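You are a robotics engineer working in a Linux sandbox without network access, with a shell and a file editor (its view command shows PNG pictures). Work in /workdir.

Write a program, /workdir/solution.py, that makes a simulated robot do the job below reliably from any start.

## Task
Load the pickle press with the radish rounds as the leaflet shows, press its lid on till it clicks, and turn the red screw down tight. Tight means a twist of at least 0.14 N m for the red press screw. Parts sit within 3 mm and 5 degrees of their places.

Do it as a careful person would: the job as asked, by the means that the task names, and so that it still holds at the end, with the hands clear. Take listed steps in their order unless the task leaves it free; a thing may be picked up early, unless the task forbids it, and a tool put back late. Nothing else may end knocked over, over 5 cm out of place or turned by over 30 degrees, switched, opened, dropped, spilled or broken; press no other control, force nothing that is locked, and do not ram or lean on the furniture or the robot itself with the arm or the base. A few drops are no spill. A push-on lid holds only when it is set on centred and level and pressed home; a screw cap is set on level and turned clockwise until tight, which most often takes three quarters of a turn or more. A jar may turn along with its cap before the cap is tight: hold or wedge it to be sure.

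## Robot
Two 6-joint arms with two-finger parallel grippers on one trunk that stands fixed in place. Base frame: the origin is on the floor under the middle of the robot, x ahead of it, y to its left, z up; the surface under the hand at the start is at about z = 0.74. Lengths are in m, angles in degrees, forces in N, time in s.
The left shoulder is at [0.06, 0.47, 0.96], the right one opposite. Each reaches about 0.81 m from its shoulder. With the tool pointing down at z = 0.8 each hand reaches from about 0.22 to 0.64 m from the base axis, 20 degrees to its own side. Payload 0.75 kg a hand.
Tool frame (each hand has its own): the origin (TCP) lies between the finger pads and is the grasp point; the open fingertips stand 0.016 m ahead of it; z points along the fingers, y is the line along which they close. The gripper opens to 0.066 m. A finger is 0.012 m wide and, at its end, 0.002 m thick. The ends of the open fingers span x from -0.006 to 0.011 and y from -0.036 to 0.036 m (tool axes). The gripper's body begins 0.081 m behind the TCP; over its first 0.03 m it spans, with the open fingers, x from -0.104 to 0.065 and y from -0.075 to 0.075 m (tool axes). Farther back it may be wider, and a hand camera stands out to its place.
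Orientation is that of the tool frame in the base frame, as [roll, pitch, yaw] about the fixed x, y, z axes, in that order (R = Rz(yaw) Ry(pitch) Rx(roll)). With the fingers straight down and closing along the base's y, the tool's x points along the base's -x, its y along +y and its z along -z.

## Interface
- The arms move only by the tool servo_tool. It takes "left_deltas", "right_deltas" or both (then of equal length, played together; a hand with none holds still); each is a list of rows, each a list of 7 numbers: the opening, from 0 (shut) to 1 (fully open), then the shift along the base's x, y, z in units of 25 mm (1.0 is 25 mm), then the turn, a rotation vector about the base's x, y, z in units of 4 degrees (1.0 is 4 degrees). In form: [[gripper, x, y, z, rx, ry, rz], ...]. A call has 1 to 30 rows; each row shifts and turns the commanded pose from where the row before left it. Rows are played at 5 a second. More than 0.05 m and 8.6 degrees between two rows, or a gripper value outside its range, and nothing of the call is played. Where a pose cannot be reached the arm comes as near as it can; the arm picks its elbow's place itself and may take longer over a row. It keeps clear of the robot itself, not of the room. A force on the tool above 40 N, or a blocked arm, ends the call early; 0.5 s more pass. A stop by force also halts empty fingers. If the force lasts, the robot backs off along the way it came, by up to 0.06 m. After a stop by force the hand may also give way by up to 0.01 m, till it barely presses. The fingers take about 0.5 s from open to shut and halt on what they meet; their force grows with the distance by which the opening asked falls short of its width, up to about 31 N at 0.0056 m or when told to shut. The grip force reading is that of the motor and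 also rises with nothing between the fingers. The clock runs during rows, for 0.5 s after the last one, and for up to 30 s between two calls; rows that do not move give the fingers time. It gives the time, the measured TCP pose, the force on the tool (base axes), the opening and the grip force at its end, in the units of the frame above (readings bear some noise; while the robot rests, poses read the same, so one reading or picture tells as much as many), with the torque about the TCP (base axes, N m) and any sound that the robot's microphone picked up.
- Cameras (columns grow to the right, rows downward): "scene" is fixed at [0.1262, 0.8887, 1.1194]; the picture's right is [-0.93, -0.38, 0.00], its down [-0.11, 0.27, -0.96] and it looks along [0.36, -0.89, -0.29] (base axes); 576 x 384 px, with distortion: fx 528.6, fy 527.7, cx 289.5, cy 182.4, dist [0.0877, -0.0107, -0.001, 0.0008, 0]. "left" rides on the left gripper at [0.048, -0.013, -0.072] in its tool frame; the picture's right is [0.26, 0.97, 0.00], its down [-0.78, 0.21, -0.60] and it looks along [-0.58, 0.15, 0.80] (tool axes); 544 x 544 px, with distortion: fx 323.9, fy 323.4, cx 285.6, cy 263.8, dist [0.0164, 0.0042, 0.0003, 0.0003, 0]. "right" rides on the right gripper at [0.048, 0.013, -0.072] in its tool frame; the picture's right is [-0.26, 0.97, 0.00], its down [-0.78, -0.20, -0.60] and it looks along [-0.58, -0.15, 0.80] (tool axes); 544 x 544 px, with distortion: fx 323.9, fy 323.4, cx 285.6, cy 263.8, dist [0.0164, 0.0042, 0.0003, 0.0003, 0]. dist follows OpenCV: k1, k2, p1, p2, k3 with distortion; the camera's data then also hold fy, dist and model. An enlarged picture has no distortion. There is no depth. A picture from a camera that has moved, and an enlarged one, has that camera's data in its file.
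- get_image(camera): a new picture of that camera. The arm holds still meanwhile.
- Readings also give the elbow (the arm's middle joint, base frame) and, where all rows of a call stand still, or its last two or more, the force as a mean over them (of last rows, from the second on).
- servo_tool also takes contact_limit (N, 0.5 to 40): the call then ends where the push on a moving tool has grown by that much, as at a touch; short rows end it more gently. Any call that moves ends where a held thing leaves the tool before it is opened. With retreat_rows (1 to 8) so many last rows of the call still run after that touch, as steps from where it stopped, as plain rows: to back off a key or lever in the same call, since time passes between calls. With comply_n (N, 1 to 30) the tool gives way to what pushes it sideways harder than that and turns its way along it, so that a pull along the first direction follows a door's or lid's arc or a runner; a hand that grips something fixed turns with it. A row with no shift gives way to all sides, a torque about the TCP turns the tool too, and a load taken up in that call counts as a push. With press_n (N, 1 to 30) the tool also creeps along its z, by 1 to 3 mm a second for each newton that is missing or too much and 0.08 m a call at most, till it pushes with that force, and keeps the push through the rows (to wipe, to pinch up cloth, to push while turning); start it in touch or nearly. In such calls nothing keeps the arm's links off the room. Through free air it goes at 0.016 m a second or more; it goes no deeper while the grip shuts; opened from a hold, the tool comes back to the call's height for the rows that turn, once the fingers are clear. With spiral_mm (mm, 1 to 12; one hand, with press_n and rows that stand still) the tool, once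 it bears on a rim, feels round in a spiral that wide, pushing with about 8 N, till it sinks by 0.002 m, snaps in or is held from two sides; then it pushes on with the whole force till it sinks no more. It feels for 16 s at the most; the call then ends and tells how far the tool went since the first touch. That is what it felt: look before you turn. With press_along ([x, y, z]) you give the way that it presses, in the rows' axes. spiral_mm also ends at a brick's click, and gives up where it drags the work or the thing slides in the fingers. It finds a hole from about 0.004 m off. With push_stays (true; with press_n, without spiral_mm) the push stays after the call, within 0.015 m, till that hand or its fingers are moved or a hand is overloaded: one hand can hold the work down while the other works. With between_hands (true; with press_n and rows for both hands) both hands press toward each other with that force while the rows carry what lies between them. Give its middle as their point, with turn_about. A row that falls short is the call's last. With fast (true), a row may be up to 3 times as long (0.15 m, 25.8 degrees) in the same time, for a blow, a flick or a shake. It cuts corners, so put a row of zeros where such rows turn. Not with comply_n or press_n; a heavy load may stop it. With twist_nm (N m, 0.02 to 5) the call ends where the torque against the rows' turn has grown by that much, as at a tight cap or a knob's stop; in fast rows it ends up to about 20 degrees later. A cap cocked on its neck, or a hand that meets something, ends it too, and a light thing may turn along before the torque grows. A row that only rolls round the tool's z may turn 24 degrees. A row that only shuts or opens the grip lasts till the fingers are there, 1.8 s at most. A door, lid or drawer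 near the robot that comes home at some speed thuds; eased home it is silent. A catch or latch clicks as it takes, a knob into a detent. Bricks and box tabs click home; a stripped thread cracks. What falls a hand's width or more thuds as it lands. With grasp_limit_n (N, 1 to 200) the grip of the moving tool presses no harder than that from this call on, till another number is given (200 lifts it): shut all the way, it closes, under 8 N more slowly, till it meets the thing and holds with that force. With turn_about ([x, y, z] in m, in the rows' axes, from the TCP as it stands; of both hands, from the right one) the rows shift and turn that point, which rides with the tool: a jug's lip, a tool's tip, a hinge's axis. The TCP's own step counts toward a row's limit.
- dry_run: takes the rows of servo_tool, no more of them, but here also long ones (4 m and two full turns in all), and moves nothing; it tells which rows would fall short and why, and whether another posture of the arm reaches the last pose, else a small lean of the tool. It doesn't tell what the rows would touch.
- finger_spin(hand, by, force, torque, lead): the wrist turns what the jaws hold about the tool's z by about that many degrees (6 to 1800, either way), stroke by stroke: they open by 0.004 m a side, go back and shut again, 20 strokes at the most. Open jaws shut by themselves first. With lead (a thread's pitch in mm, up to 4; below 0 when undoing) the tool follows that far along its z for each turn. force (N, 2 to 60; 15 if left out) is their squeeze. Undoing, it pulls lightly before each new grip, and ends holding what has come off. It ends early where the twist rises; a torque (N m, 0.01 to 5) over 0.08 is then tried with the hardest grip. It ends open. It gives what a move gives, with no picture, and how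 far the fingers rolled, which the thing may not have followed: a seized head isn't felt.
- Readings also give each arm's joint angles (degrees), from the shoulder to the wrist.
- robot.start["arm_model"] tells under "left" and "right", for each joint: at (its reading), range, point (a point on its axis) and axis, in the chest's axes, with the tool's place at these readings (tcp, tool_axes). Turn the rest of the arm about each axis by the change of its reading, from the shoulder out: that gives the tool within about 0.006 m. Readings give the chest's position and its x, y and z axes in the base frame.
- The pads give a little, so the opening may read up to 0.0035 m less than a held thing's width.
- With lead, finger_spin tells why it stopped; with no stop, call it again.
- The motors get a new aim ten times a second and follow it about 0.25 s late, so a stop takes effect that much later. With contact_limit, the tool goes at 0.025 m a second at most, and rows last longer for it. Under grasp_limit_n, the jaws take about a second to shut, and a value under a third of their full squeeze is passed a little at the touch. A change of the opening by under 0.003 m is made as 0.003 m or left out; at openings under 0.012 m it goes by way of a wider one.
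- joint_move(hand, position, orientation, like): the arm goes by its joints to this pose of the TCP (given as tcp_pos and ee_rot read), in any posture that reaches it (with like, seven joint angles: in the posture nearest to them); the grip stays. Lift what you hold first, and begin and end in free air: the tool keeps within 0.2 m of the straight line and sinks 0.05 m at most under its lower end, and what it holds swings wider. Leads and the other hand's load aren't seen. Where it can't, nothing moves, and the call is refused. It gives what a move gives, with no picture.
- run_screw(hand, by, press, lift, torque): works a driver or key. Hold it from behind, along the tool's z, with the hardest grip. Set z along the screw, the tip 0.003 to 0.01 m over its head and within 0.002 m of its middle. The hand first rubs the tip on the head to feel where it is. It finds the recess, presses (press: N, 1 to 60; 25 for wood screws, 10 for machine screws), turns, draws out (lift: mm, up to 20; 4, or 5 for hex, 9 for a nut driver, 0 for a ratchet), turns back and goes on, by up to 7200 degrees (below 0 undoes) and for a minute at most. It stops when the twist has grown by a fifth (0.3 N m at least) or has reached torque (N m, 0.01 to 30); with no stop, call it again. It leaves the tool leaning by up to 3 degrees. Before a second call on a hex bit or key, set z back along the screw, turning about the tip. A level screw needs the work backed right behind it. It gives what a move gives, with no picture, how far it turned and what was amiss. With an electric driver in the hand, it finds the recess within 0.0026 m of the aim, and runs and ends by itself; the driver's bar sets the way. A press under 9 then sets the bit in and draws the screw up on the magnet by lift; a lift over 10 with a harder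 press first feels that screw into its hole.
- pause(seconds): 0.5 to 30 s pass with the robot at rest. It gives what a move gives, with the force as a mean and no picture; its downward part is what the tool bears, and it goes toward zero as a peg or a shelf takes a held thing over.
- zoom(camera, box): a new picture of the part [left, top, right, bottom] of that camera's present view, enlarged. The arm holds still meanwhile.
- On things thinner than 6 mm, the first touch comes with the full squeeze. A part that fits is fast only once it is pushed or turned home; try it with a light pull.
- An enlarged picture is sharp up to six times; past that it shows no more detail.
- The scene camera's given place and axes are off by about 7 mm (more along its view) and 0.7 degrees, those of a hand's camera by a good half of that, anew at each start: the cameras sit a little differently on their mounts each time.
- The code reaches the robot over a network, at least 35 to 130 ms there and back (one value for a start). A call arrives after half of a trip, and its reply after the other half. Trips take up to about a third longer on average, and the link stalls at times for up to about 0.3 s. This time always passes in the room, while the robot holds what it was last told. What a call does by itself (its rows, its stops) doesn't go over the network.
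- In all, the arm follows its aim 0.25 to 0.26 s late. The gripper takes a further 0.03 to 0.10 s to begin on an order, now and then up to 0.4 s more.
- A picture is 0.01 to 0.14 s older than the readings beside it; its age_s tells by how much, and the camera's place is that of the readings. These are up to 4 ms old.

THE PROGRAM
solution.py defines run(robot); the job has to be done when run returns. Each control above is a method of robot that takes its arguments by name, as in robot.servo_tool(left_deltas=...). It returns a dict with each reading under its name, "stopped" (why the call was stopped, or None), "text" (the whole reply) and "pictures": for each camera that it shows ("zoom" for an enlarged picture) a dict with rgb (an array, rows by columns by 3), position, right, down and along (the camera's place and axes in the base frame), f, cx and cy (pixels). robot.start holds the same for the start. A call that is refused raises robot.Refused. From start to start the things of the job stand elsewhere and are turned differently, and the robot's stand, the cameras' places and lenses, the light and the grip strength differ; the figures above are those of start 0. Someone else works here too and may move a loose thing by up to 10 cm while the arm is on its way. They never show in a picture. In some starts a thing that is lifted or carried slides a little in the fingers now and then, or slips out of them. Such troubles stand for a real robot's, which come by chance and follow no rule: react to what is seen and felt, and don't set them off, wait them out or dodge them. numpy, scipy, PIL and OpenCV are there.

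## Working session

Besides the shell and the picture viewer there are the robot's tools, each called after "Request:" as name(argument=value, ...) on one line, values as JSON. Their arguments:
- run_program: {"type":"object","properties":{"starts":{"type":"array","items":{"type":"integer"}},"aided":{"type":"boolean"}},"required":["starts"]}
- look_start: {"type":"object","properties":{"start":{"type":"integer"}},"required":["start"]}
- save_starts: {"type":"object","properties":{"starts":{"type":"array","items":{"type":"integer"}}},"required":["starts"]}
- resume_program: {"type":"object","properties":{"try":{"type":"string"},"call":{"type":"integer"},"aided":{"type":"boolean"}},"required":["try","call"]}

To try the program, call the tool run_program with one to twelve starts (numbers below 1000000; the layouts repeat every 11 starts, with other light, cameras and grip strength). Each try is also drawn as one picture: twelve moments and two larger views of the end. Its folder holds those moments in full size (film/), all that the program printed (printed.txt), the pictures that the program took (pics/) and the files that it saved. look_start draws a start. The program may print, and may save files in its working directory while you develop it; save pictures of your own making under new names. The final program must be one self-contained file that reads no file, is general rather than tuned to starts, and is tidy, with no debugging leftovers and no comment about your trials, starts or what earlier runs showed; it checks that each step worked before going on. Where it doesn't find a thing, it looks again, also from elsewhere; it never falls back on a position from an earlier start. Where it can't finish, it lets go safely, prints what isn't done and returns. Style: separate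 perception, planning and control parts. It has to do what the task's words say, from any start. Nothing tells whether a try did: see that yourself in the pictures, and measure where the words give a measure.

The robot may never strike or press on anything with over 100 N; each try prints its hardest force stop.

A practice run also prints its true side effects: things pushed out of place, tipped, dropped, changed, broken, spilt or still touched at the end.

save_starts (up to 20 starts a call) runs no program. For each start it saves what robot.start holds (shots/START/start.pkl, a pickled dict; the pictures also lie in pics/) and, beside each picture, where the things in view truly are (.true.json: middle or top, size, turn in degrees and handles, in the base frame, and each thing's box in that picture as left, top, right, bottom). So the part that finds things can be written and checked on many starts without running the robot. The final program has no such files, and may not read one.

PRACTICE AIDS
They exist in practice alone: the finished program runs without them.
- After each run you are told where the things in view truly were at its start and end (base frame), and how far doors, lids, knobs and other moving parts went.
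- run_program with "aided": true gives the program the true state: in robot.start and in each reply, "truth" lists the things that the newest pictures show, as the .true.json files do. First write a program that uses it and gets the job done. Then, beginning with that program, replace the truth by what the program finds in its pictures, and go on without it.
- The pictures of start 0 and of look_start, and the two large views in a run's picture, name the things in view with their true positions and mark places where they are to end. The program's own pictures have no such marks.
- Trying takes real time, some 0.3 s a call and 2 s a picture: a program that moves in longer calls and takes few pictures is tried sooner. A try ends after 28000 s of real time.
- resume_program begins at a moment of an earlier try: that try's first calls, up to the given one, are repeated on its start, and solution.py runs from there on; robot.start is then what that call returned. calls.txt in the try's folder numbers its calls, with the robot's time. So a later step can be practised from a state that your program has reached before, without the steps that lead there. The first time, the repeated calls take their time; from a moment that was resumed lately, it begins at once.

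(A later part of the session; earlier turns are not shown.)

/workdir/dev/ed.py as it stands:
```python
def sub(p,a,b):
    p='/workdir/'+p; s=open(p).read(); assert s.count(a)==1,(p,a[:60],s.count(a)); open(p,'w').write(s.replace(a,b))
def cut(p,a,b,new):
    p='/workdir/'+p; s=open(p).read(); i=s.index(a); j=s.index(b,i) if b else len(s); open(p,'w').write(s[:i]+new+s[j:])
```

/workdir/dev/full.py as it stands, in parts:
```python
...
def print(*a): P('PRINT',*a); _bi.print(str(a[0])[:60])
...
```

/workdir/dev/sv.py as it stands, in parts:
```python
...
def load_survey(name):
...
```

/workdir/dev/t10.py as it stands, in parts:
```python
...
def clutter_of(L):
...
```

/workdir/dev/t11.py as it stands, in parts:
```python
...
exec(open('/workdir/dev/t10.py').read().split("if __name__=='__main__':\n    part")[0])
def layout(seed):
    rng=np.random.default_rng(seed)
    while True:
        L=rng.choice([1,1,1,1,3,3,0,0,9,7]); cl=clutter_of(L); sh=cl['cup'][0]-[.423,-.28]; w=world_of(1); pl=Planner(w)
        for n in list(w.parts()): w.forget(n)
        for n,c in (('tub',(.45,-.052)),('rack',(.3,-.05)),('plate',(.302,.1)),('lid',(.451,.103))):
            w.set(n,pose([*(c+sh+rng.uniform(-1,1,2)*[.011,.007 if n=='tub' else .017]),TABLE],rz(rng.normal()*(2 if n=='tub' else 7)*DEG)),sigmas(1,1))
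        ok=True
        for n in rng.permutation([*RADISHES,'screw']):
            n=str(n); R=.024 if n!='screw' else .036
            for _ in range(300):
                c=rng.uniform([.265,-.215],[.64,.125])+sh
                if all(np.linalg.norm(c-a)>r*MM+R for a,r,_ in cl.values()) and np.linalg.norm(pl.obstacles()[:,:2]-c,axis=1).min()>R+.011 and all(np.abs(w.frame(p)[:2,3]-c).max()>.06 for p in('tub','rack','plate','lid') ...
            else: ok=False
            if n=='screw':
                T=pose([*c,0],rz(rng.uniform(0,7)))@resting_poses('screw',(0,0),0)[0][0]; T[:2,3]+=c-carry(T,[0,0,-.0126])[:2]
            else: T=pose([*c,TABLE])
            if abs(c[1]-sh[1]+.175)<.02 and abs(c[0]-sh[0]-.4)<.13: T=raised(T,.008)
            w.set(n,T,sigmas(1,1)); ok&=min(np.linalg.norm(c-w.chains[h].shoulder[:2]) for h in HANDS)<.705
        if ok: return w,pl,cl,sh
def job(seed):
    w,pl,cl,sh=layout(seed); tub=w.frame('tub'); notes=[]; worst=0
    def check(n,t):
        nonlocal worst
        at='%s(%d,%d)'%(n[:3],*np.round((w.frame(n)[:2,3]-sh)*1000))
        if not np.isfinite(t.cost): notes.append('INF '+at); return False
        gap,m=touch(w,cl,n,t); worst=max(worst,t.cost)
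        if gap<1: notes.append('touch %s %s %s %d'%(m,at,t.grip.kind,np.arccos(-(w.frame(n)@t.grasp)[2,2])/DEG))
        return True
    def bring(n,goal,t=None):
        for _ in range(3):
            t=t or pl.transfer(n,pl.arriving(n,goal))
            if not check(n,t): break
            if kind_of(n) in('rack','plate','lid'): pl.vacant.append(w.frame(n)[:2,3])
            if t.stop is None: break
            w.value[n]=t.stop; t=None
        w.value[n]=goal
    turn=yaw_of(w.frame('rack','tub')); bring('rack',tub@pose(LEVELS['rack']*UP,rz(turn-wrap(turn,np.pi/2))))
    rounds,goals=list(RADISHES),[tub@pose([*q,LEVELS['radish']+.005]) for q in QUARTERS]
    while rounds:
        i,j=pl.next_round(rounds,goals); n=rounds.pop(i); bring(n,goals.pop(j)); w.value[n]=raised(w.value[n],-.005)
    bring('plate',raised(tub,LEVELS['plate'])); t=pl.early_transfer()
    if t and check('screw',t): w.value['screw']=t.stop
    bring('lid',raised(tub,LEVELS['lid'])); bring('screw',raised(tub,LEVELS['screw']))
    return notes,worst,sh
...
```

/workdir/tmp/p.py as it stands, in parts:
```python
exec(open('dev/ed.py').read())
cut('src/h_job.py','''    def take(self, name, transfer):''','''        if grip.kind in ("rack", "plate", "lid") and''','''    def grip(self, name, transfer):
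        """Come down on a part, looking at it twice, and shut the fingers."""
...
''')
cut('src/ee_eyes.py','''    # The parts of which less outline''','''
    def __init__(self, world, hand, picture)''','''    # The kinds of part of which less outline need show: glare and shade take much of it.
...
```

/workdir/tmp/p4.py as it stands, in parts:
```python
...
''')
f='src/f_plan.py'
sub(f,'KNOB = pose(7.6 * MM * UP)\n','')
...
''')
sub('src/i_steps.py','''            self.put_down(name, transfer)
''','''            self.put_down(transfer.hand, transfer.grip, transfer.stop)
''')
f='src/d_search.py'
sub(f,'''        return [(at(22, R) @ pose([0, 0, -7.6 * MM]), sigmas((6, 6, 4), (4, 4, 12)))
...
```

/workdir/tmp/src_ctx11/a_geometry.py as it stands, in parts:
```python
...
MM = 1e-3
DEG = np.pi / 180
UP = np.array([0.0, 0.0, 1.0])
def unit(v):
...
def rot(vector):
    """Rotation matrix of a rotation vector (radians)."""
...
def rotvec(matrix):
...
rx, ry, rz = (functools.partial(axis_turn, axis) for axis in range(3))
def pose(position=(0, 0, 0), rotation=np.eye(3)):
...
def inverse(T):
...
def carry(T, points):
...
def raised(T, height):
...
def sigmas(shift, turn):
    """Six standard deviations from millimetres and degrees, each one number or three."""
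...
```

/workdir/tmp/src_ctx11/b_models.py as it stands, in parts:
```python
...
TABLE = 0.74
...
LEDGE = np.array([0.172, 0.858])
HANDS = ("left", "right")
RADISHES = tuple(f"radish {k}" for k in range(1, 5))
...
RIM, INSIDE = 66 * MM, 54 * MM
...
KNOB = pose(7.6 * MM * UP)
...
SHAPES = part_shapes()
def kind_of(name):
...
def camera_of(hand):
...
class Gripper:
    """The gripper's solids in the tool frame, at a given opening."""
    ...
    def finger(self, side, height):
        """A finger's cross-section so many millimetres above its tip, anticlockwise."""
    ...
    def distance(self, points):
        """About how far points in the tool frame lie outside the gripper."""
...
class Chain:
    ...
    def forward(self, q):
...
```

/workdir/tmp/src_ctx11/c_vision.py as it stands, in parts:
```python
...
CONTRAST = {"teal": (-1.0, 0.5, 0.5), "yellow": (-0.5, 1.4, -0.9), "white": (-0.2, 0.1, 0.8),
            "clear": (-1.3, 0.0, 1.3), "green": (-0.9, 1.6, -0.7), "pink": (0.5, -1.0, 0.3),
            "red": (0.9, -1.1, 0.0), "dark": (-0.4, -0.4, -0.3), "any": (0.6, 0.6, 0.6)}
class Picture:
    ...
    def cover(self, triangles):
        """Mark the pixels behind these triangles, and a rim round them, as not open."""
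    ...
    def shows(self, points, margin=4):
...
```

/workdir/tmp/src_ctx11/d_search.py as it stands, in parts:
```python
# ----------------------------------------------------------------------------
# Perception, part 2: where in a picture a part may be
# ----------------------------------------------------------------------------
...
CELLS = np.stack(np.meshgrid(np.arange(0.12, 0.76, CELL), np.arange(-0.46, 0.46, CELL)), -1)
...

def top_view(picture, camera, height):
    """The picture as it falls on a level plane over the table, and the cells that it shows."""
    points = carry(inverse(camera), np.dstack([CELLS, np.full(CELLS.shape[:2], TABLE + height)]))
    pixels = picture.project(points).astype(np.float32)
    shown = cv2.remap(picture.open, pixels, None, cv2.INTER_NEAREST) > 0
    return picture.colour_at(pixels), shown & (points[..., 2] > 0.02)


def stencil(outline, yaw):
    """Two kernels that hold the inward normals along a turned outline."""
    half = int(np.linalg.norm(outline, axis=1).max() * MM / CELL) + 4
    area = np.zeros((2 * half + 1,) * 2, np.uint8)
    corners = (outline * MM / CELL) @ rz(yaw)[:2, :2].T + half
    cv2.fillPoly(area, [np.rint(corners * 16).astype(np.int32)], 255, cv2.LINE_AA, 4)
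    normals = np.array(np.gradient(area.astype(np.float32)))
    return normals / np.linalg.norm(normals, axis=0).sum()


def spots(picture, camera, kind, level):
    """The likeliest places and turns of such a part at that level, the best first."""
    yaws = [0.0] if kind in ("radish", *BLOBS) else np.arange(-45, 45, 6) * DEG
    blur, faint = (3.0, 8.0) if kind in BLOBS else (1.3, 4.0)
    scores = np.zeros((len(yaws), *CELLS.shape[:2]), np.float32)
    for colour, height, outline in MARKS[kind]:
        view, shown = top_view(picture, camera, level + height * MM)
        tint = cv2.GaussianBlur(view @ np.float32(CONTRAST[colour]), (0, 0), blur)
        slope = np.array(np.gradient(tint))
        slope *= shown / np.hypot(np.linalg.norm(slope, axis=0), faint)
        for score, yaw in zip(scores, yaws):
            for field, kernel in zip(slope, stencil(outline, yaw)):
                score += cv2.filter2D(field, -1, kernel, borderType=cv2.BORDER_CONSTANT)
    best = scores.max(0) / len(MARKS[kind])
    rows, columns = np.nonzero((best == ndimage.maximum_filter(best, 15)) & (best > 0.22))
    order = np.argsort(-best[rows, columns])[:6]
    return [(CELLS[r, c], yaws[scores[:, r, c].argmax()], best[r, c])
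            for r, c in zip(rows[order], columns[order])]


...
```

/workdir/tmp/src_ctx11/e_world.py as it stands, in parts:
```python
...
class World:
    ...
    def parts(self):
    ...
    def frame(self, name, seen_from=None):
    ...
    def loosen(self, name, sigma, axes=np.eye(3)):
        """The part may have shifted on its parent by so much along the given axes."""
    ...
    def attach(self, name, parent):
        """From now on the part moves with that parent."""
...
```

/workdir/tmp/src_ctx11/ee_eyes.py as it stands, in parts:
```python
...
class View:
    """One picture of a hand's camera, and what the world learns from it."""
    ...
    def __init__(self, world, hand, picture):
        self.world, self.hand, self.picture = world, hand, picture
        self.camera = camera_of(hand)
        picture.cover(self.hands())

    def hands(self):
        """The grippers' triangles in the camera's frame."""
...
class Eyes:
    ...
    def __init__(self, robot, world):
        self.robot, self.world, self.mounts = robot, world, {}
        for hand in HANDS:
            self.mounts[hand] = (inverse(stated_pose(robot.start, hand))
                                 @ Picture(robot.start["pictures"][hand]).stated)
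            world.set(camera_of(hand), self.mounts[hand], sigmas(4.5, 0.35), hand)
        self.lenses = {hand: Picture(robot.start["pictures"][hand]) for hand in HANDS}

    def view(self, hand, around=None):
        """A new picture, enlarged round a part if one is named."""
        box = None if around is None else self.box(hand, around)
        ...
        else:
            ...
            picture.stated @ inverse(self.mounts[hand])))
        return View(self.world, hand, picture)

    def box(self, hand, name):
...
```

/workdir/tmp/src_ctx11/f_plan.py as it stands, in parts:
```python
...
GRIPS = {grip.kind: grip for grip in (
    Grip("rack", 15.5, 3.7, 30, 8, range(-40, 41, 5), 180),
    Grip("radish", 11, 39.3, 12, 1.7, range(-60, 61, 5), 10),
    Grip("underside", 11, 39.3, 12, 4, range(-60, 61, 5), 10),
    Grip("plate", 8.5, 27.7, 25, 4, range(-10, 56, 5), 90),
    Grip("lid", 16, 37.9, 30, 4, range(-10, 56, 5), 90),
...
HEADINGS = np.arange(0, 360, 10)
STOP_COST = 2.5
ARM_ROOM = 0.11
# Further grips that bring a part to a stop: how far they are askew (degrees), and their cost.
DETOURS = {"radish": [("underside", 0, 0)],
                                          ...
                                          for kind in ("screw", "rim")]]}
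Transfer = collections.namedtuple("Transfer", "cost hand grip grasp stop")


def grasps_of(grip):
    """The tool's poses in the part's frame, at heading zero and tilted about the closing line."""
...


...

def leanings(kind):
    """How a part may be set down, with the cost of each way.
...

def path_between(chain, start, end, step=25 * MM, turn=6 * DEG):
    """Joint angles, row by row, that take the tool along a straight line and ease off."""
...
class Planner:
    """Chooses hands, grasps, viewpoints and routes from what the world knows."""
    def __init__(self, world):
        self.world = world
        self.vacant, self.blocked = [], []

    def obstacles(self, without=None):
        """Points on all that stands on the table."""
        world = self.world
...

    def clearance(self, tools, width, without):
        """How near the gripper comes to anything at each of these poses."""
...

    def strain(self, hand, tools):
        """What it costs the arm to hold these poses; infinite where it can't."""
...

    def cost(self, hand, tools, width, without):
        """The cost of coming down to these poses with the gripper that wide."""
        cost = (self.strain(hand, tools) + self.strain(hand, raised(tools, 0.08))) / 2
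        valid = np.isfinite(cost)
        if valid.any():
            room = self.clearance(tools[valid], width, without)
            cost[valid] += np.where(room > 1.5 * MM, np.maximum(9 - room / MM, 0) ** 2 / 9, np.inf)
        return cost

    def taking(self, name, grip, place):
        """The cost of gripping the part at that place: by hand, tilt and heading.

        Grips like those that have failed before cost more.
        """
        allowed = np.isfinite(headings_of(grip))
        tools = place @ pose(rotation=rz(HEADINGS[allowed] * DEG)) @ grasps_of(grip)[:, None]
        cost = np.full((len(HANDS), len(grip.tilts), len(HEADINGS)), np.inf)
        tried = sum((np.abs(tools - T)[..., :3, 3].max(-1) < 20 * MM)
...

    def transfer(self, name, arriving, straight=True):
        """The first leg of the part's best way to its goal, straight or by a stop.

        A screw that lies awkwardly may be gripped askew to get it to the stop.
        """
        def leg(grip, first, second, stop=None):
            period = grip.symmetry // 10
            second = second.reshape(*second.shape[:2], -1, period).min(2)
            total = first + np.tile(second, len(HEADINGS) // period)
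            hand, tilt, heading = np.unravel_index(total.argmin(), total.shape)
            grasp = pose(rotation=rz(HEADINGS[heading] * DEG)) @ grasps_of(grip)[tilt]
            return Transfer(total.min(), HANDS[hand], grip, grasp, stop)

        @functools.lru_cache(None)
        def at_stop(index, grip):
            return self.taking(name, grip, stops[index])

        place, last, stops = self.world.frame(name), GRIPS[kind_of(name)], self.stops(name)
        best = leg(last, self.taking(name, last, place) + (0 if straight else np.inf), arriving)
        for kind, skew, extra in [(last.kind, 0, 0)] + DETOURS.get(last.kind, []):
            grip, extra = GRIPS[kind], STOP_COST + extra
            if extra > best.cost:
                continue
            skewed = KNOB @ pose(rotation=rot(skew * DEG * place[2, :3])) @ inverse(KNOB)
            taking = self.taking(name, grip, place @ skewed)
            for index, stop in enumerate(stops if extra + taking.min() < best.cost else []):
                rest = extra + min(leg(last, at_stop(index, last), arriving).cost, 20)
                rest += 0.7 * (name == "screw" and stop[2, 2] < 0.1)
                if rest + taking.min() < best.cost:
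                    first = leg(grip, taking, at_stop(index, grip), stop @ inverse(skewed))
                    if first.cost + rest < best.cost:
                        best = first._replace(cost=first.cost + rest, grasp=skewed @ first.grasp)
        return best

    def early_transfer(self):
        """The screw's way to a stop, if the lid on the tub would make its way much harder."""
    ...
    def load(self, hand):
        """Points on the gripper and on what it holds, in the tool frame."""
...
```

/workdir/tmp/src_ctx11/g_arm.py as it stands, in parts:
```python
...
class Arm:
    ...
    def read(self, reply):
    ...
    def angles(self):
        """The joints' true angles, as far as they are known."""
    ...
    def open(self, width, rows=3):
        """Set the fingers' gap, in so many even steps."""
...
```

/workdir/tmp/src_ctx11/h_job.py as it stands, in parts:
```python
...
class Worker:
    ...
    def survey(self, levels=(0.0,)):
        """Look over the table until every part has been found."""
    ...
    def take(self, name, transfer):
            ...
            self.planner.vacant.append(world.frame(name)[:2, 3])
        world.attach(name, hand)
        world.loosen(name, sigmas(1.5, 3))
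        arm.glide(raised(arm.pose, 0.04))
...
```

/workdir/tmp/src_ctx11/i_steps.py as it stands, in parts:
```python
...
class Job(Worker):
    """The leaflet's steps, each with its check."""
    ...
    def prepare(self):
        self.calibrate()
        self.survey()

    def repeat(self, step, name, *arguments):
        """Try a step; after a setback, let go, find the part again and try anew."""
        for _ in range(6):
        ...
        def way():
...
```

```bash
cd /workdir; export OMP_NUM_THREADS=1; python3 - <<'EOF'
exec(open('dev/ed.py').read())
# ---- relief
sub('src/d_search.py','''def stencil(outline, yaw):''','''def blurred(field, cells):
    return cv2.GaussianBlur(np.float32(field), (0, 0), cells)


def agreement(views, height):
    """For each cell, how well the views from different sides agree on the detail at that height."""
    looks, agreed, pairs = [], np.zeros(CELLS.shape[:2]), np.zeros(CELLS.shape[:2])
    for picture, camera in views:
        view, shown = top_view(picture, camera, height)
        detail = view - blurred(view, 2.5)
        detail /= np.sqrt(blurred((detail ** 2).sum(2), 3) + 8 ** 2)[..., None]
        looks.append((detail, np.float32(unit(level_plane(height) - camera[:3, 3])), shown))
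    for (a, rays_a, shown_a), (b, rays_b, shown_b) in itertools.combinations(looks, 2):
        both = shown_a & shown_b & (np.einsum("ijk,ijk->ij", rays_a, rays_b) < np.cos(14 * DEG))
        agreed += both * np.einsum("ijk,ijk->ij", a, b)
        pairs += both
    return blurred(agreed, 3) / np.maximum(blurred(pairs, 3), 1.3)


def relief(views):
    """Columns of points under all that the views show to stand well up from the table."""
    heights = np.arange(-6, 96, 4) * MM
    scores = np.array([agreement(views, height) for height in heights])
    tops = heights[scores.argmax(0)]
    patches, _ = ndimage.label((scores.max(0) > 0.42) & (tops > 16 * MM) & (tops < 80 * MM))
    tall = (patches > 0) & (np.bincount(patches.ravel())[patches] > 30)
    tops, places = tops[::3, ::3][tall[::3, ::3]], CELLS[::3, ::3][tall[::3, ::3]]
    return np.concatenate([np.c_[places, TABLE + share * tops] for share in (1, 0.75, 0.5)])


def stencil(outline, yaw):''')
sub('src/d_search.py','''def top_view(picture, camera, height):
    """The picture as it falls on a level plane over the table, and the cells that it shows."""
    points = carry(inverse(camera), np.dstack([CELLS, np.full(CELLS.shape[:2], TABLE + height)]))
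''','''def level_plane(height):
    return np.dstack([CELLS, np.full(CELLS.shape[:2], TABLE + height)])


def top_view(picture, camera, height):
    """The picture as it falls on a level plane over the table, and the cells that it shows."""
    points = carry(inverse(camera), level_plane(height))
''')
sub('src/d_search.py','tint = cv2.GaussianBlur(view @ np.float32(CONTRAST[colour]), (0, 0), blur)','tint = blurred(view @ np.float32(CONTRAST[colour]), blur)')
sub('src/d_search.py','# Perception, part 2: where in a picture a part may be','# Perception, part 2: where in a picture a part may be, and what else stands about')
sub('src/ee_eyes.py','''        self.camera = camera_of(hand)
        picture.cover(self.hands())
''','''        self.camera, self.angles = camera_of(hand), world.angles[hand]
        picture.cover(self.hands())

    def without_parts(self):
        """The picture with the parts covered, and the camera's pose as it is known by now."""
        world = self.world
        camera = (world.chains[self.hand].forward(self.angles + world.value[self.hand, "offset"])
                  @ world.value[self.camera])
        for part in world.parts():
            self.picture.cover(carry(inverse(camera) @ world.frame(part), SHAPES[part].triangles))
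        return self.picture, camera
''')
sub('src/ee_eyes.py','''        self.robot, self.world, self.mounts = robot, world, {}
''','''        self.robot, self.world, self.mounts = robot, world, {}
        self.latest = collections.deque(maxlen=12)
''')
sub('src/ee_eyes.py','''        return View(self.world, hand, picture)
''','''        self.latest.append(View(self.world, hand, picture))
        return self.latest[-1]

    def clutter(self):
        """Points on the other things that stand on the table, from the latest pictures."""
        return relief([view.without_parts() for view in self.latest])
''')
sub('src/i_steps.py','''        self.survey()

    def repeat''','''        self.survey()
        self.planner.clutter = self.eyes.clutter()

    def repeat''')
sub('src/f_plan.py','''        self.vacant, self.blocked = [], []
''','''        self.vacant, self.blocked, self.clutter = [], [], np.zeros((0, 3))
''')
sub('src/f_plan.py','''        """Points on all that stands on the table."""''','''        """Points on the parts that are not in a hand."""''')
cut('src/f_plan.py','    def clearance(self','    def strain(self','''    def clearance(self, tools, gripper, without):
        """How near the gripper comes to the furniture or a part at each of these poses."""
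        on_ledge = gripper.hull @ tools[:, ::2, :3].transpose(0, 2, 1) + tools[:, None, ::2, 3]
        over_tub = inverse(self.world.frame("tub")) @ tools
        hull = gripper.hull @ over_tub[:, :3, :3].transpose(0, 2, 1) + over_tub[:, None, :3, 3]
        walls = np.maximum(INSIDE - np.abs(hull[..., :2]).max(-1), hull[..., 2] - RIM).min(1)
        walls[np.abs(over_tub[:, :2, 3]).max(1) > INSIDE] = np.inf
        room = np.min([walls, hull[..., 2].min(1) + 2 * MM, (on_ledge - LEDGE).max(2).min(1)], 0)
        edge = np.linspace([LEDGE[0], -0.5, LEDGE[1]], [LEDGE[0], 0.5, LEDGE[1]], 100)
        room[room > 0] = np.minimum(room[room > 0], nearness(
            gripper, tools[room > 0], np.r_[self.obstacles(without), edge]))
        return room

''')
cut('src/f_plan.py','    def cost(self','    def taking(self','''    def cost(self, hand, tools, width, without):
        """The cost of coming down to these poses with the gripper that wide.

        The clutter is known only roughly, so it makes a pose dear but never bars it.
        """
        cost = (self.strain(hand, tools) + self.strain(hand, raised(tools, 0.08))) / 2
        gripper, valid = Gripper(width), np.isfinite(cost)
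        room = self.clearance(tools[valid], gripper, without) / MM
        cost[valid] += np.where(room > 1.5, np.maximum(9 - room, 0) ** 2 / 9, np.inf)
        valid = np.isfinite(cost)
        cost[valid] += np.maximum(8 - nearness(gripper, tools[valid], self.clutter) / MM, 0) ** 2 / 5
        return cost

''')
sub('src/f_plan.py','''def path_between(''','''def nearness(gripper, tools, points):
    """How near the gripper comes to any of the points, at each of these poses."""
    if not len(tools):
        return np.zeros(0)
    away = np.linalg.norm((points - tools[:, :3, 3].mean(0))[:, :2], axis=1)
    points = points[away < np.minimum(0.07 + 3 * (points[:, 2] - TABLE), 0.22)]
    return np.concatenate([
        gripper.distance((points - few[:, None, :3, 3]) @ few[:, :3, :3]).min(1, initial=1)
        for few in np.array_split(tools, 1 + len(tools) // 20)])


def path_between(''')
# ---- skews
cut('src/f_plan.py','# Further grips that bring','def grasps_of','''# The ways to grip a part: the grip, how far it is askew (degrees), and what that costs.
WAYS = {"radish": [("radish", 0, 0), ("underside", 0, 0),
                   *[("radish", skew, abs(skew) / 3) for skew in (8, -8, 15, -15)]],
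        "screw": [("screw", 0, 0), ("faces", 0, 0), ("rim", 0, 0), ("shank", 0, 2),
                  ("faces", 12, 2), ("faces", -12, 2),
                  *[(kind, skew, abs(skew) / 5) for skew in (12, -12, 24, -24)
                    for kind in ("screw", "rim")]]}
Transfer = collections.namedtuple("Transfer", "cost hand grip grasp skew stop")


''')
sub('src/f_plan.py','''def leanings(kind):''','''def skews_of(name, place, angle):
    """For each heading, how the part turns when the fingers shut on it askew by that angle.

    The screw swings round on the table; a radish round tips up on its edge.
    """
    if name == "screw":
        return np.tile(KNOB @ pose(rotation=rot(angle * place[2, :3])) @ inverse(KNOB),
                       (len(HEADINGS), 1, 1))
    return (pose(12 * MM * UP, rz(HEADINGS * DEG) @ rx(angle) @ rz(-HEADINGS * DEG))
            @ pose(-12 * MM * UP))


def leanings(kind):''')
sub('src/f_plan.py','''        tools = place @ pose(rotation=rz(HEADINGS[allowed] * DEG)) @ grasps_of(grip)[:, None]
''','''        tools = (place @ pose(rotation=rz(HEADINGS * DEG)))[allowed] @ grasps_of(grip)[:, None]
''')
cut('src/f_plan.py','    def transfer(self','    def early_transfer','''    def transfer(self, name, arriving, straight=True):
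        """The first leg of the part's best way to its goal, straight or by a stop."""
        def leg(grip, skews, first, second, stop=None):
            period = grip.symmetry // 10
            second = second.reshape(*second.shape[:2], -1, period).min(2)
            total = first + np.tile(second, len(HEADINGS) // period)
            hand, tilt, heading = np.unravel_index(total.argmin(), total.shape)
            grasp = pose(rotation=rz(HEADINGS[heading] * DEG)) @ grasps_of(grip)[tilt]
            return Transfer(total.min(), HANDS[hand], grip, skews[heading] @ grasp,
                            skews[heading], stop)

        @functools.lru_cache(None)
        def at_stop(index, grip):
            return self.taking(name, grip, stops[index])

        place, last, stops = self.world.frame(name), GRIPS[kind_of(name)], self.stops(name)
        best = Transfer(np.inf, HANDS[0], last, np.eye(4), np.eye(4), None)
        for kind, skew, extra in WAYS.get(last.kind, [(last.kind, 0, 0)]):
            grip, skews = GRIPS[kind], skews_of(name, place, skew * DEG)
            if extra + STOP_COST * (grip is not last) > best.cost:
                continue
            taking = self.taking(name, grip, place @ skews) + extra
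            if straight and grip is last:
                best = min(best, leg(grip, skews, taking, arriving), key=lambda way: way.cost)
            for index, stop in enumerate(stops if STOP_COST + taking.min() < best.cost else []):
                rest = STOP_COST + min(leg(last, skews, at_stop(index, last), arriving).cost, 20)
                rest += 0.7 * (name == "screw" and stop[2, 2] < 0.1)
                if rest + taking.min() < best.cost:
                    best = min(best, leg(grip, skews, taking + rest, at_stop(index, grip), stop),
                               key=lambda way: way.cost)
        return best

''')
sub('src/h_job.py','''        world.attach(name, hand)
        world.loosen(name, sigmas(1.5, 3))''','''        world.value[name] = world.value[name] @ transfer.skew
        world.attach(name, hand)
        world.loosen(name, sigmas(1.5, 3))''')
EOF
cat > dev/t12.py <<'EOF'
# relief of the saved surveys against the true clutter; saves tmp/clutter.pkl (points less the layout's shift)
exec(open('/workdir/dev/sweep.py').read().split("HEIGHTS=")[0])
out={}
for f in sorted(glob.glob('/workdir/surveys/*.pkl')):
    name=os.path.basename(f)[:-4]; d=load_survey(name); L=int(name[-3:])%11; cl=clutter_of(L); t=time.time()
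    for v in d['views']:
        for p,T in d['parts'].items(): v['picture'].cover(carry(inverse(v['late'])@T,SHAPES[p].triangles))
    P=relief([(v['picture'],v['late']) for v in d['views']]); sh=cl['cup'][0]-[.423,-.28]; out[L]=P-[*sh,0]; top=P[:len(P)//3]
    s=f'{L} {time.time()-t:.1f}s n={len(P)} '
    for n in('cup','infuser','holder'):
        rim=cl[n][2][:24] if n!='holder' else cl[n][2][240:264]
        s+=f'{n} {(cKDTree(top).query(rim)[0]<.009).mean():.2f} '
    near=np.min([np.linalg.norm(top[:,:2]-c,axis=1)-r*MM for c,r,_ in cl.values()],0); rel=top[:,:2]-sh
    bad=top[(near>.01)&(rel[:,0]<.68)&(rel[:,1]>-.3)]
    print(s,'false',len(bad),np.round((bad[::max(1,len(bad)//3)]-[*sh,TABLE])*1000).astype(int).tolist())
pickle.dump(out,open('/workdir/tmp/clutter.pkl','wb'))
EOF
python3 dev/t12.py
```

```text
8 5.9s n=1554 cup 1.00 infuser 1.00 holder 1.00  false 0 []
9 5.4s n=2292 cup 1.00 infuser 0.42 holder 1.00  false 31 [[630, -252, 58], [648, 144, 70], [678, 150, 58], [678, 174, 26]]
10 6.0s n=1305 cup 0.79 infuser 0.00 holder 0.88  false 0 []
0 5.2s n=2148 cup 0.83 infuser 0.46 holder 0.75  false 64 [[318, -268, 50], [678, -178, 18], [612, 158, 74], [648, 188, 18]]
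1 5.4s n=1353 cup 0.71 infuser 0.46 holder 0.92  false 16 [[462, -292, 62], [312, -256, 46], [276, -244, 54], [444, -244, 66]]
2 5.1s n=1455 cup 1.00 infuser 0.38 holder 1.00  false 60 [[678, -274, 18], [666, -208, 26], [678, -130, 30]]
3 5.0s n=1500 cup 0.88 infuser 1.00 holder 0.79  false 12 [[678, -248, 22], [654, 154, 78], [678, 154, 74]]
4 5.1s n=1395 cup 1.00 infuser 0.21 holder 1.00  false 0 []
5 5.2s n=1401 cup 1.00 infuser 0.38 holder 1.00  false 4 [[678, -286, 26], [678, -280, 30], [282, -244, 50], [288, -244, 50]]
6 5.3s n=1311 cup 1.00 infuser 0.25 holder 1.00  false 23 [[618, 2, 78], [618, 20, 78], [444, 182, 66], [462, 188, 42]]
7 5.2s n=414 cup 0.62 infuser 0.00 holder 0.62  false 25 [[460, -296, 62], [208, 40, 58], [670, 64, 18], [670, 88, 18]]
```

```bash
cd /workdir; export OMP_NUM_THREADS=1; python3 - <<'EOF'
exec(open('dev/ed.py').read())
sub('dev/t11.py',"        if ok: return w,pl,cl,sh","        if ok: pl.clutter=CL[seed%11]+[*sh,0]; return w,pl,cl,sh")
sub('dev/t11.py',"def layout(seed):","CL=pickle.load(open('/workdir/tmp/clutter.pkl','rb'))\ndef layout(seed):")
sub('dev/t11.py',"        return True\n    def bring","        if t.cost>12 or VERB and not np.allclose(t.skew,np.eye(4)): notes.append('dear %.0f %s %s %d skew %d'%(t.cost,at,t.grip.kind,np.arccos(-(w.frame(n)@t.grasp)[2,2])/DEG,np.linalg.norm(rotvec(t.skew[:3,:3]))/DEG))\n        return True\n    def bring")
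sub('dev/t11.py',"def job(seed):","VERB=sys.argv[1]=='-'\ndef job(seed):")
EOF
time python3 dev/t11.py - 19 28 30 32 44 45 66 73 78 95 3 7 8 10 21 38 39 48 49 58 60 75 89 90 92 93 98 80 84 2>&1 | cut -c1-220
```

```text
19 [0.  0.1] 16 ['dear 16 rad(556,-32) radish 17 skew 14']
28 [0.   0.15] 11 ['dear 11 rad(553,-86) radish 17 skew 14']
30 [0. 0.] 10 ['dear 10 rad(544,-43) radish 17 skew 14']
32 [0.  0.1] 12 ['dear 12 rad(548,-85) radish 24 skew 14']
44 [0. 0.] 8 ['dear 8 rad(549,-53) radish 16 skew 7']
45 [ 0.05 -0.05] 9 ['dear 9 rad(566,-45) radish 26 skew 7']
66 [ 0.05 -0.05] 12 ['dear 12 rad(590,-46) radish 28 skew 14', 'touch infuser scr(335,-223) screw 40']
73 [0.  0.1] 18 ['touch saucer rad(566,-104) radish 45', 'dear 18 rad(566,-104) radish 45 skew 8']
78 [0. 0.] 11 ['dear 11 rad(541,-45) radish 17 skew 14']
95 [0.  0.1] 17 ['dear 17 rad(584,-84) radish 33 skew 14']
7 [ 0.05 -0.05] 7 ['dear 7 rad(571,-86) radish 21 skew 7', 'touch cup scr(370,-214) rim 10']
58 [0.  0.1] 10 ['dear 10 scr(609,-64) faces 50 skew 12']
89 [0.  0.2] 7 ['dear 7 rad(600,-150) radish 30 skew 7']
29 inf 0.0 touch 0.10344827586206896 worst cost pct [ 7.99 10.84 13.08 17.4 ]
real	3m7.164s
user	3m3.500s
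sys	0m1.406s
```

```bash
cd /workdir; export OMP_NUM_THREADS=1; cat > dev/skewtest.py <<'EOF'
WAYS['radish']=[('radish',15,0),('radish',-15,0),('underside',0,0)]
_steps=Job.steps
Job.steps=lambda s:_steps(s)[:3]
EOF
cat dev/full.py dev/skewtest.py > tmp/e.py; python3 dev/mk.py tmp/e.py; cat dev/show.sh
```

```text
#!/bin/bash
grep -v "sees\|follows True\|rests True\|  bear\|  took" /workdir/runs/$1/out.txt | cut -c1-${2:-150} | awk '/  step/{printf "%s/%s ",$2,$3; next}{print}'
```

Request:
run_program(starts=[159,154], aided=true)

```text
start 159: the program ran to its end; ended at 507 s after 229 calls; force stops 0; side effects: none; picture: runs/050_start159/film.png
truly, at the start (base frame, m): pickle press tub middle [0.453, -0.055, 0.773], turned -90.0 degrees; drain rack middle [0.312, -0.057, 0.753], turned -80.0 degrees; pressure plate middle [0.297, 0.082, 0.751], turned -99.0 degrees; radish round middle [0.317, -0.179, 0.759], turned 179.0 degrees; radish round middle [0.383, -0.182, 0.759], turned -9.0 degrees; radish round middle [0.56, -0.09, 0.751], turned 122.0 degrees; radish round middle [0.582, -0.16, 0.751], turned 82.0 degrees; pickle press lid middle [0.442, 0.088, 0.757], turned -92.0 degrees; red press screw middle [0.558, -0.029, 0.761], turned -121.0 degrees; blue guest cup middle [0.423, -0.28, 0.773], turned -90.0 degrees; steel tea infuser middle [0.283, -0.28, 0.762], turned -90.0 degrees; tea ball middle [0.353, -0.28, 0.751], turned -90.0 degrees; radish dish middle [0.378, -0.178, 0.744], turned -84.0 degrees; wooden saucer middle [0.523, -0.28, 0.746], turned -90.0 degrees; screw holder middle [0.565, 0.02, 0.755], turned -90.0 degrees; pink napkin middle [0.367, -0.48, 0.746], its own corners [[0.253, -0.389, 0.744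], [0.266, -0.633, 0.753], [0.369, -0.406, 0.745], [0.502, -0.374, 0.744]], 66% lying open
truly, at the end (base frame, m): pickle press tub middle [0.454, -0.058, 0.773], turned -91.0 degrees; drain rack middle [0.455, -0.057, 0.757], turned -91.0 degrees; pressure plate middle [0.297, 0.082, 0.751], turned -99.0 degrees; radish round middle [0.483, -0.03, 0.761], turned 148.0 degrees; radish round middle [0.383, -0.182, 0.759], turned -9.0 degrees; radish round middle [0.315, -0.057, 0.751], turned -42.0 degrees; radish round middle [0.482, -0.086, 0.761], turned 7.0 degrees; pickle press lid middle [0.442, 0.088, 0.757], turned -92.0 degrees; red press screw middle [0.558, -0.029, 0.761], turned -121.0 degrees; steel tea infuser middle [0.283, -0.28, 0.762], turned -90.0 degrees; pink napkin middle [0.367, -0.48, 0.746], its own corners [[0.253, -0.389, 0.744], [0.266, -0.633, 0.753], [0.369, -0.406, 0.745], [0.502, -0.374, 0.744]], 66% lying open; tea ball middle [0.353, -0.28, 0.751], turned -90.0 degrees; blue guest cup middle [0.423, -0.28, 0.773], turned -90.0 degrees; radish dish middle [0.378, -0.178, 0.744], turned -84.0 degrees; wooden saucer middle [0.523, -0.28, 0.746], turned -90.0 degrees
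the radish 4 sits badly in the fingers; trying again
the radish 4 sits badly in the fingers; trying again
the radish 4 sits badly in the fingers; trying again
the radish 4 sits badly in the fingers; trying again
the radish 4 sits badly in the fingers; trying again
the radish 4 sits badly in the fingers; trying again
Stopped: too much went wrong with the radish 4. Not done: la

start 154: the program ran to its end; ended at 741 s after 365 calls; force stops 0; side effects: none; picture: runs/050_start154/film.png
truly, at the start (base frame, m): pickle press tub middle [0.442, 0.082, 0.773], turned -90.0 degrees; drain rack middle [0.31, 0.095, 0.753], turned -88.0 degrees; pressure plate middle [0.314, 0.222, 0.751], turned -88.0 degrees; radish round middle [0.35, -0.068, 0.755], turned -105.0 degrees; radish round middle [0.576, 0.023, 0.751], turned 79.0 degrees; radish round middle [0.408, -0.05, 0.759], turned -90.0 degrees; radish round middle [0.58, -0.048, 0.751], turned 79.0 degrees; pickle press lid middle [0.455, 0.261, 0.757], turned -86.0 degrees; red press screw middle [0.598, 0.239, 0.761], turned 84.0 degrees; steel tea infuser middle [0.283, -0.13, 0.762], turned -90.0 degrees; tea ball middle [0.353, -0.13, 0.751], turned -90.0 degrees; radish dish middle [0.395, -0.025, 0.744], turned -90.0 degrees; blue guest cup middle [0.423, -0.13, 0.773], turned -90.0 degrees; screw holder middle [0.565, 0.17, 0.755], turned -90.0 degrees; wooden saucer middle [0.523, -0.13, 0.746], turned -90.0 degrees; pink napkin middle [0.367, -0.33, 0.746], its own corners [[0.253, -0.239, 0.744], [0.266, -0.483, 0.753], [0.369, -0.256, 0.745], [0.502, -0.224, 0.744]], 66% lying open
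truly, at the end (base frame, m): pickle press tub middle [0.439, 0.086, 0.773], turned -89.0 degrees; drain rack middle [0.439, 0.087, 0.756], turned -89.0 degrees; pressure plate middle [0.314, 0.222, 0.751], turned -88.0 degrees; radish round middle [0.466, 0.059, 0.761], turned 142.0 degrees; radish round middle [0.466, 0.114, 0.761], turned -83.0 degrees; radish round middle [0.411, 0.115, 0.761], turned -10.0 degrees; radish round middle [0.411, 0.058, 0.761], turned 129.0 degrees; pickle press lid middle [0.455, 0.261, 0.757], turned -86.0 degrees; red press screw middle [0.598, 0.239, 0.761], turned 84.0 degrees; pink napkin middle [0.367, -0.33, 0.746], its own corners [[0.253, -0.239, 0.744], [0.266, -0.483, 0.753], [0.369, -0.256, 0.745], [0.502, -0.224, 0.744]], 66% lying open; steel tea infuser middle [0.283, -0.13, 0.762], turned -90.0 degrees; tea ball middle [0.353, -0.13, 0.751], turned -90.0 degrees; blue guest cup middle [0.423, -0.13, 0.773], turned -90.0 degrees
the radish 4 sits badly in the fingers; trying again
the radish 4 is not where it was; trying again
the radish 2 sits badly in the fingers; trying again
the radish 3 sits badly in the fingers; trying again
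the radish 1 sits badly in the fingers; trying again
the radish 1 sits badly in the fingers; trying again
The press is loaded, its lid has clicked and the screw is ti
```

```bash
cd /workdir; for r in 050_start159 050_start154; do grep -A7 "TAKE radish" runs/$r/out.txt | grep -A1 "TAKE\|took" | grep "TAKE\|took" | cut -c1-130; echo; done; grep -A12 "TAKE radish" runs/050_start159/out.txt | grep "TAKE\|radish 4" | tail -12 | cut -c1-140
```

```text
[44] TAKE radish 1 4.2 right radish head 10 vert 14 
[86] TAKE radish 3 4.5 right radish head 50 vert 23 
[131] TAKE radish 4 4.0 right radish head -10 vert 17 
[139]   took 0.04 [ 1.2  0.5  0.4 -0.9 -0.4  0.8]
[147] TAKE radish 4 3.8 right radish head 70 vert 17 
[163] TAKE radish 4 3.8 right radish head 60 vert 17 
[179] TAKE radish 4 3.7 right radish head 70 vert 13 
[195] TAKE radish 4 3.7 right radish head 60 vert 16 
[211] TAKE radish 4 3.7 right radish head 60 vert 16 

[63] TAKE radish 4 6.9 right radish head 0 vert 26 stop
[77]   took 0.0401 [ 1.4  0.8 -1.3 -0.5 -0.4  0.4]
[83] TAKE radish 4 3.6 left radish head -60 vert 14 
[101] TAKE radish 4 3.5 left radish head 10 vert 11 
[107] TAKE radish 4 3.6 left radish head -60 vert 15 
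[156] TAKE radish 2 5.7 left radish head 180 vert 26 
[174] TAKE radish 2 3.8 left radish head -20 vert 27 
[182]   took 0.0394 [-1.   1.2 -0.5 -0.8  0.1  0.7]
[226] TAKE radish 3 4.6 left radish head -120 vert 12 
[234]   took 0.0405 [ 0.7 -1.5 -2.   0.8  1.9 -0.9]
[243] TAKE radish 3 4.3 left radish head -90 vert 14 
[251]   took 0.0398 [-0.8  0.4  0.8 -0.2 -0.6 -0.6]
[289] TAKE radish 1 4.1 left radish head -110 vert 16 
[297]   took 0.0401 [ 0.1  0.4  0.7 -1.8 -0.4  1.7]
[306] TAKE radish 1 4.0 left radish head -20 vert 14 
[324] TAKE radish 1 4.0 left radish head -90 vert 14 
[332]   took 0.0388 [-1.7 -0.5  1.7 -0.3 -3.9 -1.3]

PRINT the radish 4 sits badly in the fingers; trying again
[195] TAKE radish 4 3.7 right radish head 60 vert 16 
    [197] right sees radish 4: True 128/128 s=10 [-2.3 -3.2  7.7  0.3  0.9  0.9]
    [199] right sees radish 4: True 144/144 s=2 [-0.  -0.3  1.3 -0.1  0.2  0.2]
    [203] right sees radish 4: True 147/148 s=29 [ -3.4   0.8   0.   -4.  -10.5  -9.3]
PRINT the radish 4 sits badly in the fingers; trying again
[211] TAKE radish 4 3.7 right radish head 60 vert 16 
    [213] right sees radish 4: True 125/126 s=11 [ 4.4 -3.3  8.1 -0.6 -0.9 -0.8]
    [215] right sees radish 4: True 133/145 s=2 [ 0.4 -0.2  1.2 -0.1 -0.   0.2]
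    [219] right sees radish 4: False 134/142 s=33 [ 4.2 -0.1 -0.8  3.4 11.3  9.6]
    [219] right sees radish 4: True 135/144 s=4 [ 4.3 -0.1 -0.8  3.7  9.  11.9]
PRINT the radish 4 sits badly in the fingers; trying again
```

```bash
cd /workdir; export OMP_NUM_THREADS=1; python3 - <<'EOF'
exec(open('dev/ed.py').read())
sub('src/h_job.py','''        world.value[name] = world.value[name] @ transfer.skew
''','')
sub('src/f_plan.py','"cost hand grip grasp skew stop"','"cost hand grip grasp stop"')
sub('src/f_plan.py','''skews[heading] @ grasp,
                            skews[heading], stop)''','''skews[heading] @ grasp, stop)''')
sub('src/f_plan.py','last, np.eye(4), np.eye(4), None)','last, np.eye(4), None)')
sub('src/f_plan.py','''            grip, skews = GRIPS[kind], skews_of(name, place, skew * DEG)
            if extra + STOP_COST * (grip is not last) > best.cost:
                continue
            taking = self.taking(name, grip, place @ skews) + extra
            if straight and grip is last:
                best = min(best, leg(grip, skews, taking, arriving), key=lambda way: way.cost)
''','''            grip, skews = GRIPS[kind], skews_of(name, place, skew * DEG)
            if STOP_COST + extra > best.cost:
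                continue
            taking = self.taking(name, grip, place @ skews) + extra
            if straight and grip is last and not skew:
                best = leg(grip, skews, taking, arriving)
''')
sub('src/f_plan.py','''    """For each heading, how the part turns when the fingers shut on it askew by that angle.

    The screw swings round on the table; a radish round tips up on its edge.
    """''','''    """For each heading, the turn in the part's frame that sets a grip askew by that angle.

    On the screw the hand swings round, on a radish round it leans toward one finger.
    """''')
sub('src/f_plan.py','''# The ways to grip a part: the grip, how far it is askew (degrees), and what that costs.''','''# The ways to take a part: the grip, how far it is askew (degrees), and what that costs.
# Only the first one suits the part's goal; the others bring it to a stop on the way.''')
sub('dev/t11.py',"t.cost>12 or VERB and not np.allclose(t.skew,np.eye(4))","t.cost>14")
sub('dev/t11.py',"%s %s %d skew %d'%(t.cost,at,t.grip.kind,np.arccos(-(w.frame(n)@t.grasp)[2,2])/DEG,np.linalg.norm(rotvec(t.skew[:3,:3]))/DEG))","%s %s %d'%(t.cost,at,t.grip.kind,np.arccos(-(w.frame(n)@t.grasp)[2,2])/DEG))")
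EOF
cat > dev/skewtest.py <<'EOF'
_tf=Planner.transfer
def _force(self,name,arriving,straight=True):
    old=WAYS['radish']
    if name in RADISHES and self.vacant and np.linalg.norm(self.world.frame(name)[:2,3]-self.vacant[0])>.03 and self.world.parent[name] is None:
        k=int(name[-1]); WAYS['radish']=[('radish',(15,-15,8,-8)[k-1],0),('radish',(-15,15,-8,8)[k-1],0)]
    try: return _tf(self,name,arriving,straight)
    finally: WAYS['radish']=old
Planner.transfer=_force
_steps=Job.steps
Job.steps=lambda s:_steps(s)[:3]
EOF
cat dev/full.py dev/skewtest.py > tmp/e.py; python3 dev/mk.py tmp/e.py
```

```text
(no output)
```

Request:
run_program(starts=[159,152], aided=true)

```text
start 159: the program ran to its end; ended at 500 s after 258 calls; force stops 0; side effects: none; picture: runs/051_start159/film.png
truly, at the start (base frame, m): pickle press tub middle [0.453, -0.055, 0.773], turned -90.0 degrees; drain rack middle [0.312, -0.057, 0.753], turned -80.0 degrees; pressure plate middle [0.297, 0.082, 0.751], turned -99.0 degrees; radish round middle [0.317, -0.179, 0.759], turned 179.0 degrees; radish round middle [0.383, -0.182, 0.759], turned -9.0 degrees; radish round middle [0.56, -0.09, 0.751], turned 122.0 degrees; radish round middle [0.582, -0.16, 0.751], turned 82.0 degrees; pickle press lid middle [0.442, 0.088, 0.757], turned -92.0 degrees; red press screw middle [0.558, -0.029, 0.761], turned -121.0 degrees; blue guest cup middle [0.423, -0.28, 0.773], turned -90.0 degrees; steel tea infuser middle [0.283, -0.28, 0.762], turned -90.0 degrees; tea ball middle [0.353, -0.28, 0.751], turned -90.0 degrees; radish dish middle [0.378, -0.178, 0.744], turned -84.0 degrees; wooden saucer middle [0.523, -0.28, 0.746], turned -90.0 degrees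; screw holder middle [0.565, 0.02, 0.755], turned -90.0 degrees; pink napkin middle [0.367, -0.48, 0.746], its own corners [[0.253, -0.389, 0.744], [0.266, -0.633, 0.753], [0.369, -0.406, 0.745], [0.502, -0.374, 0.744]], 66% lying open
truly, at the end (base frame, m): pickle press tub middle [0.452, -0.057, 0.773], turned -90.0 degrees; drain rack middle [0.452, -0.056, 0.756], turned -90.0 degrees; pressure plate middle [0.297, 0.082, 0.751], turned -99.0 degrees; radish round middle [0.481, -0.029, 0.761], turned 135.0 degrees; radish round middle [0.424, -0.028, 0.761], turned 77.0 degrees; radish round middle [0.48, -0.086, 0.761], turned 81.0 degrees; radish round middle [0.424, -0.083, 0.761], turned -32.0 degrees; pickle press lid middle [0.442, 0.088, 0.757], turned -92.0 degrees; red press screw middle [0.558, -0.029, 0.761], turned -121.0 degrees; steel tea infuser middle [0.283, -0.28, 0.762], turned -90.0 degrees; pink napkin middle [0.367, -0.48, 0.746], its own corners [[0.253, -0.389, 0.744], [0.266, -0.633, 0.753], [0.369, -0.406, 0.745], [0.502, -0.374, 0.744]], 66% lying open; tea ball middle [0.353, -0.28, 0.751], turned -90.0 degrees; blue guest cup middle [0.423, -0.28, 0.773], turned -90.0 degrees; radish dish middle [0.378, -0.178, 0.744], turned -84.0 degrees; wooden saucer middle [0.523, -0.28, 0.746], turned -90.0 degrees
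The press is loaded, its lid has clicked and the screw is ti

start 152: the program ran to its end; ended at 535 s after 259 calls; force stops 0; side effects: none; picture: runs/051_start152/film.png
truly, at the start (base frame, m): pickle press tub middle [0.454, 0.149, 0.773], turned -90.0 degrees; drain rack middle [0.305, 0.178, 0.753], turned -85.0 degrees; pressure plate middle [0.294, 0.315, 0.751], turned -96.0 degrees; radish round middle [0.308, 0.049, 0.759], turned 173.0 degrees; radish round middle [0.382, -0.003, 0.756], turned 103.0 degrees; radish round middle [0.626, 0.146, 0.751], turned -80.0 degrees; radish round middle [0.602, 0.052, 0.751], turned -97.0 degrees; pickle press lid middle [0.448, 0.297, 0.757], turned -94.0 degrees; red press screw middle [0.506, 0.034, 0.769], turned 161.0 degrees; steel tea infuser middle [0.283, -0.08, 0.762], turned -90.0 degrees; tea ball middle [0.353, -0.08, 0.751], turned -90.0 degrees; blue guest cup middle [0.423, -0.08, 0.773], turned -90.0 degrees; radish dish middle [0.401, 0.032, 0.744], turned -92.0 degrees; wooden saucer middle [0.523, -0.08, 0.746], turned -90.0 degrees; pink napkin middle [0.367, -0.28, 0.746], its own corners [[0.253, -0.189, 0.744], [0.266, -0.433, 0.753], [0.369, -0.206, 0.745], [0.502, -0.174, 0.744]], 66% lying open; screw holder middle [0.565, 0.22, 0.755], turned -90.0 degrees
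truly, at the end (base frame, m): pickle press tub middle [0.454, 0.151, 0.773], turned -90.0 degrees; drain rack middle [0.455, 0.149, 0.756], turned -90.0 degrees; pressure plate middle [0.294, 0.315, 0.751], turned -96.0 degrees; radish round middle [0.482, 0.177, 0.761], turned 113.0 degrees; radish round middle [0.484, 0.123, 0.761], turned 4.0 degrees; radish round middle [0.427, 0.122, 0.761], turned 82.0 degrees; radish round middle [0.427, 0.178, 0.761], turned 144.0 degrees; pickle press lid middle [0.448, 0.297, 0.757], turned -94.0 degrees; red press screw middle [0.506, 0.034, 0.769], turned 161.0 degrees; pink napkin middle [0.367, -0.28, 0.746], its own corners [[0.253, -0.189, 0.744], [0.266, -0.433, 0.753], [0.369, -0.206, 0.745], [0.502, -0.174, 0.744]], 66% lying open; steel tea infuser middle [0.283, -0.08, 0.762], turned -90.0 degrees; tea ball middle [0.353, -0.08, 0.751], turned -90.0 degrees; screw holder middle [0.565, 0.22, 0.755], turned -90.0 degrees; blue guest cup middle [0.423, -0.08, 0.773], turned -90.0 degrees
the radish 4 slipped out of the fingers; trying again
The press is loaded, its lid has clicked and the screw is ti
```

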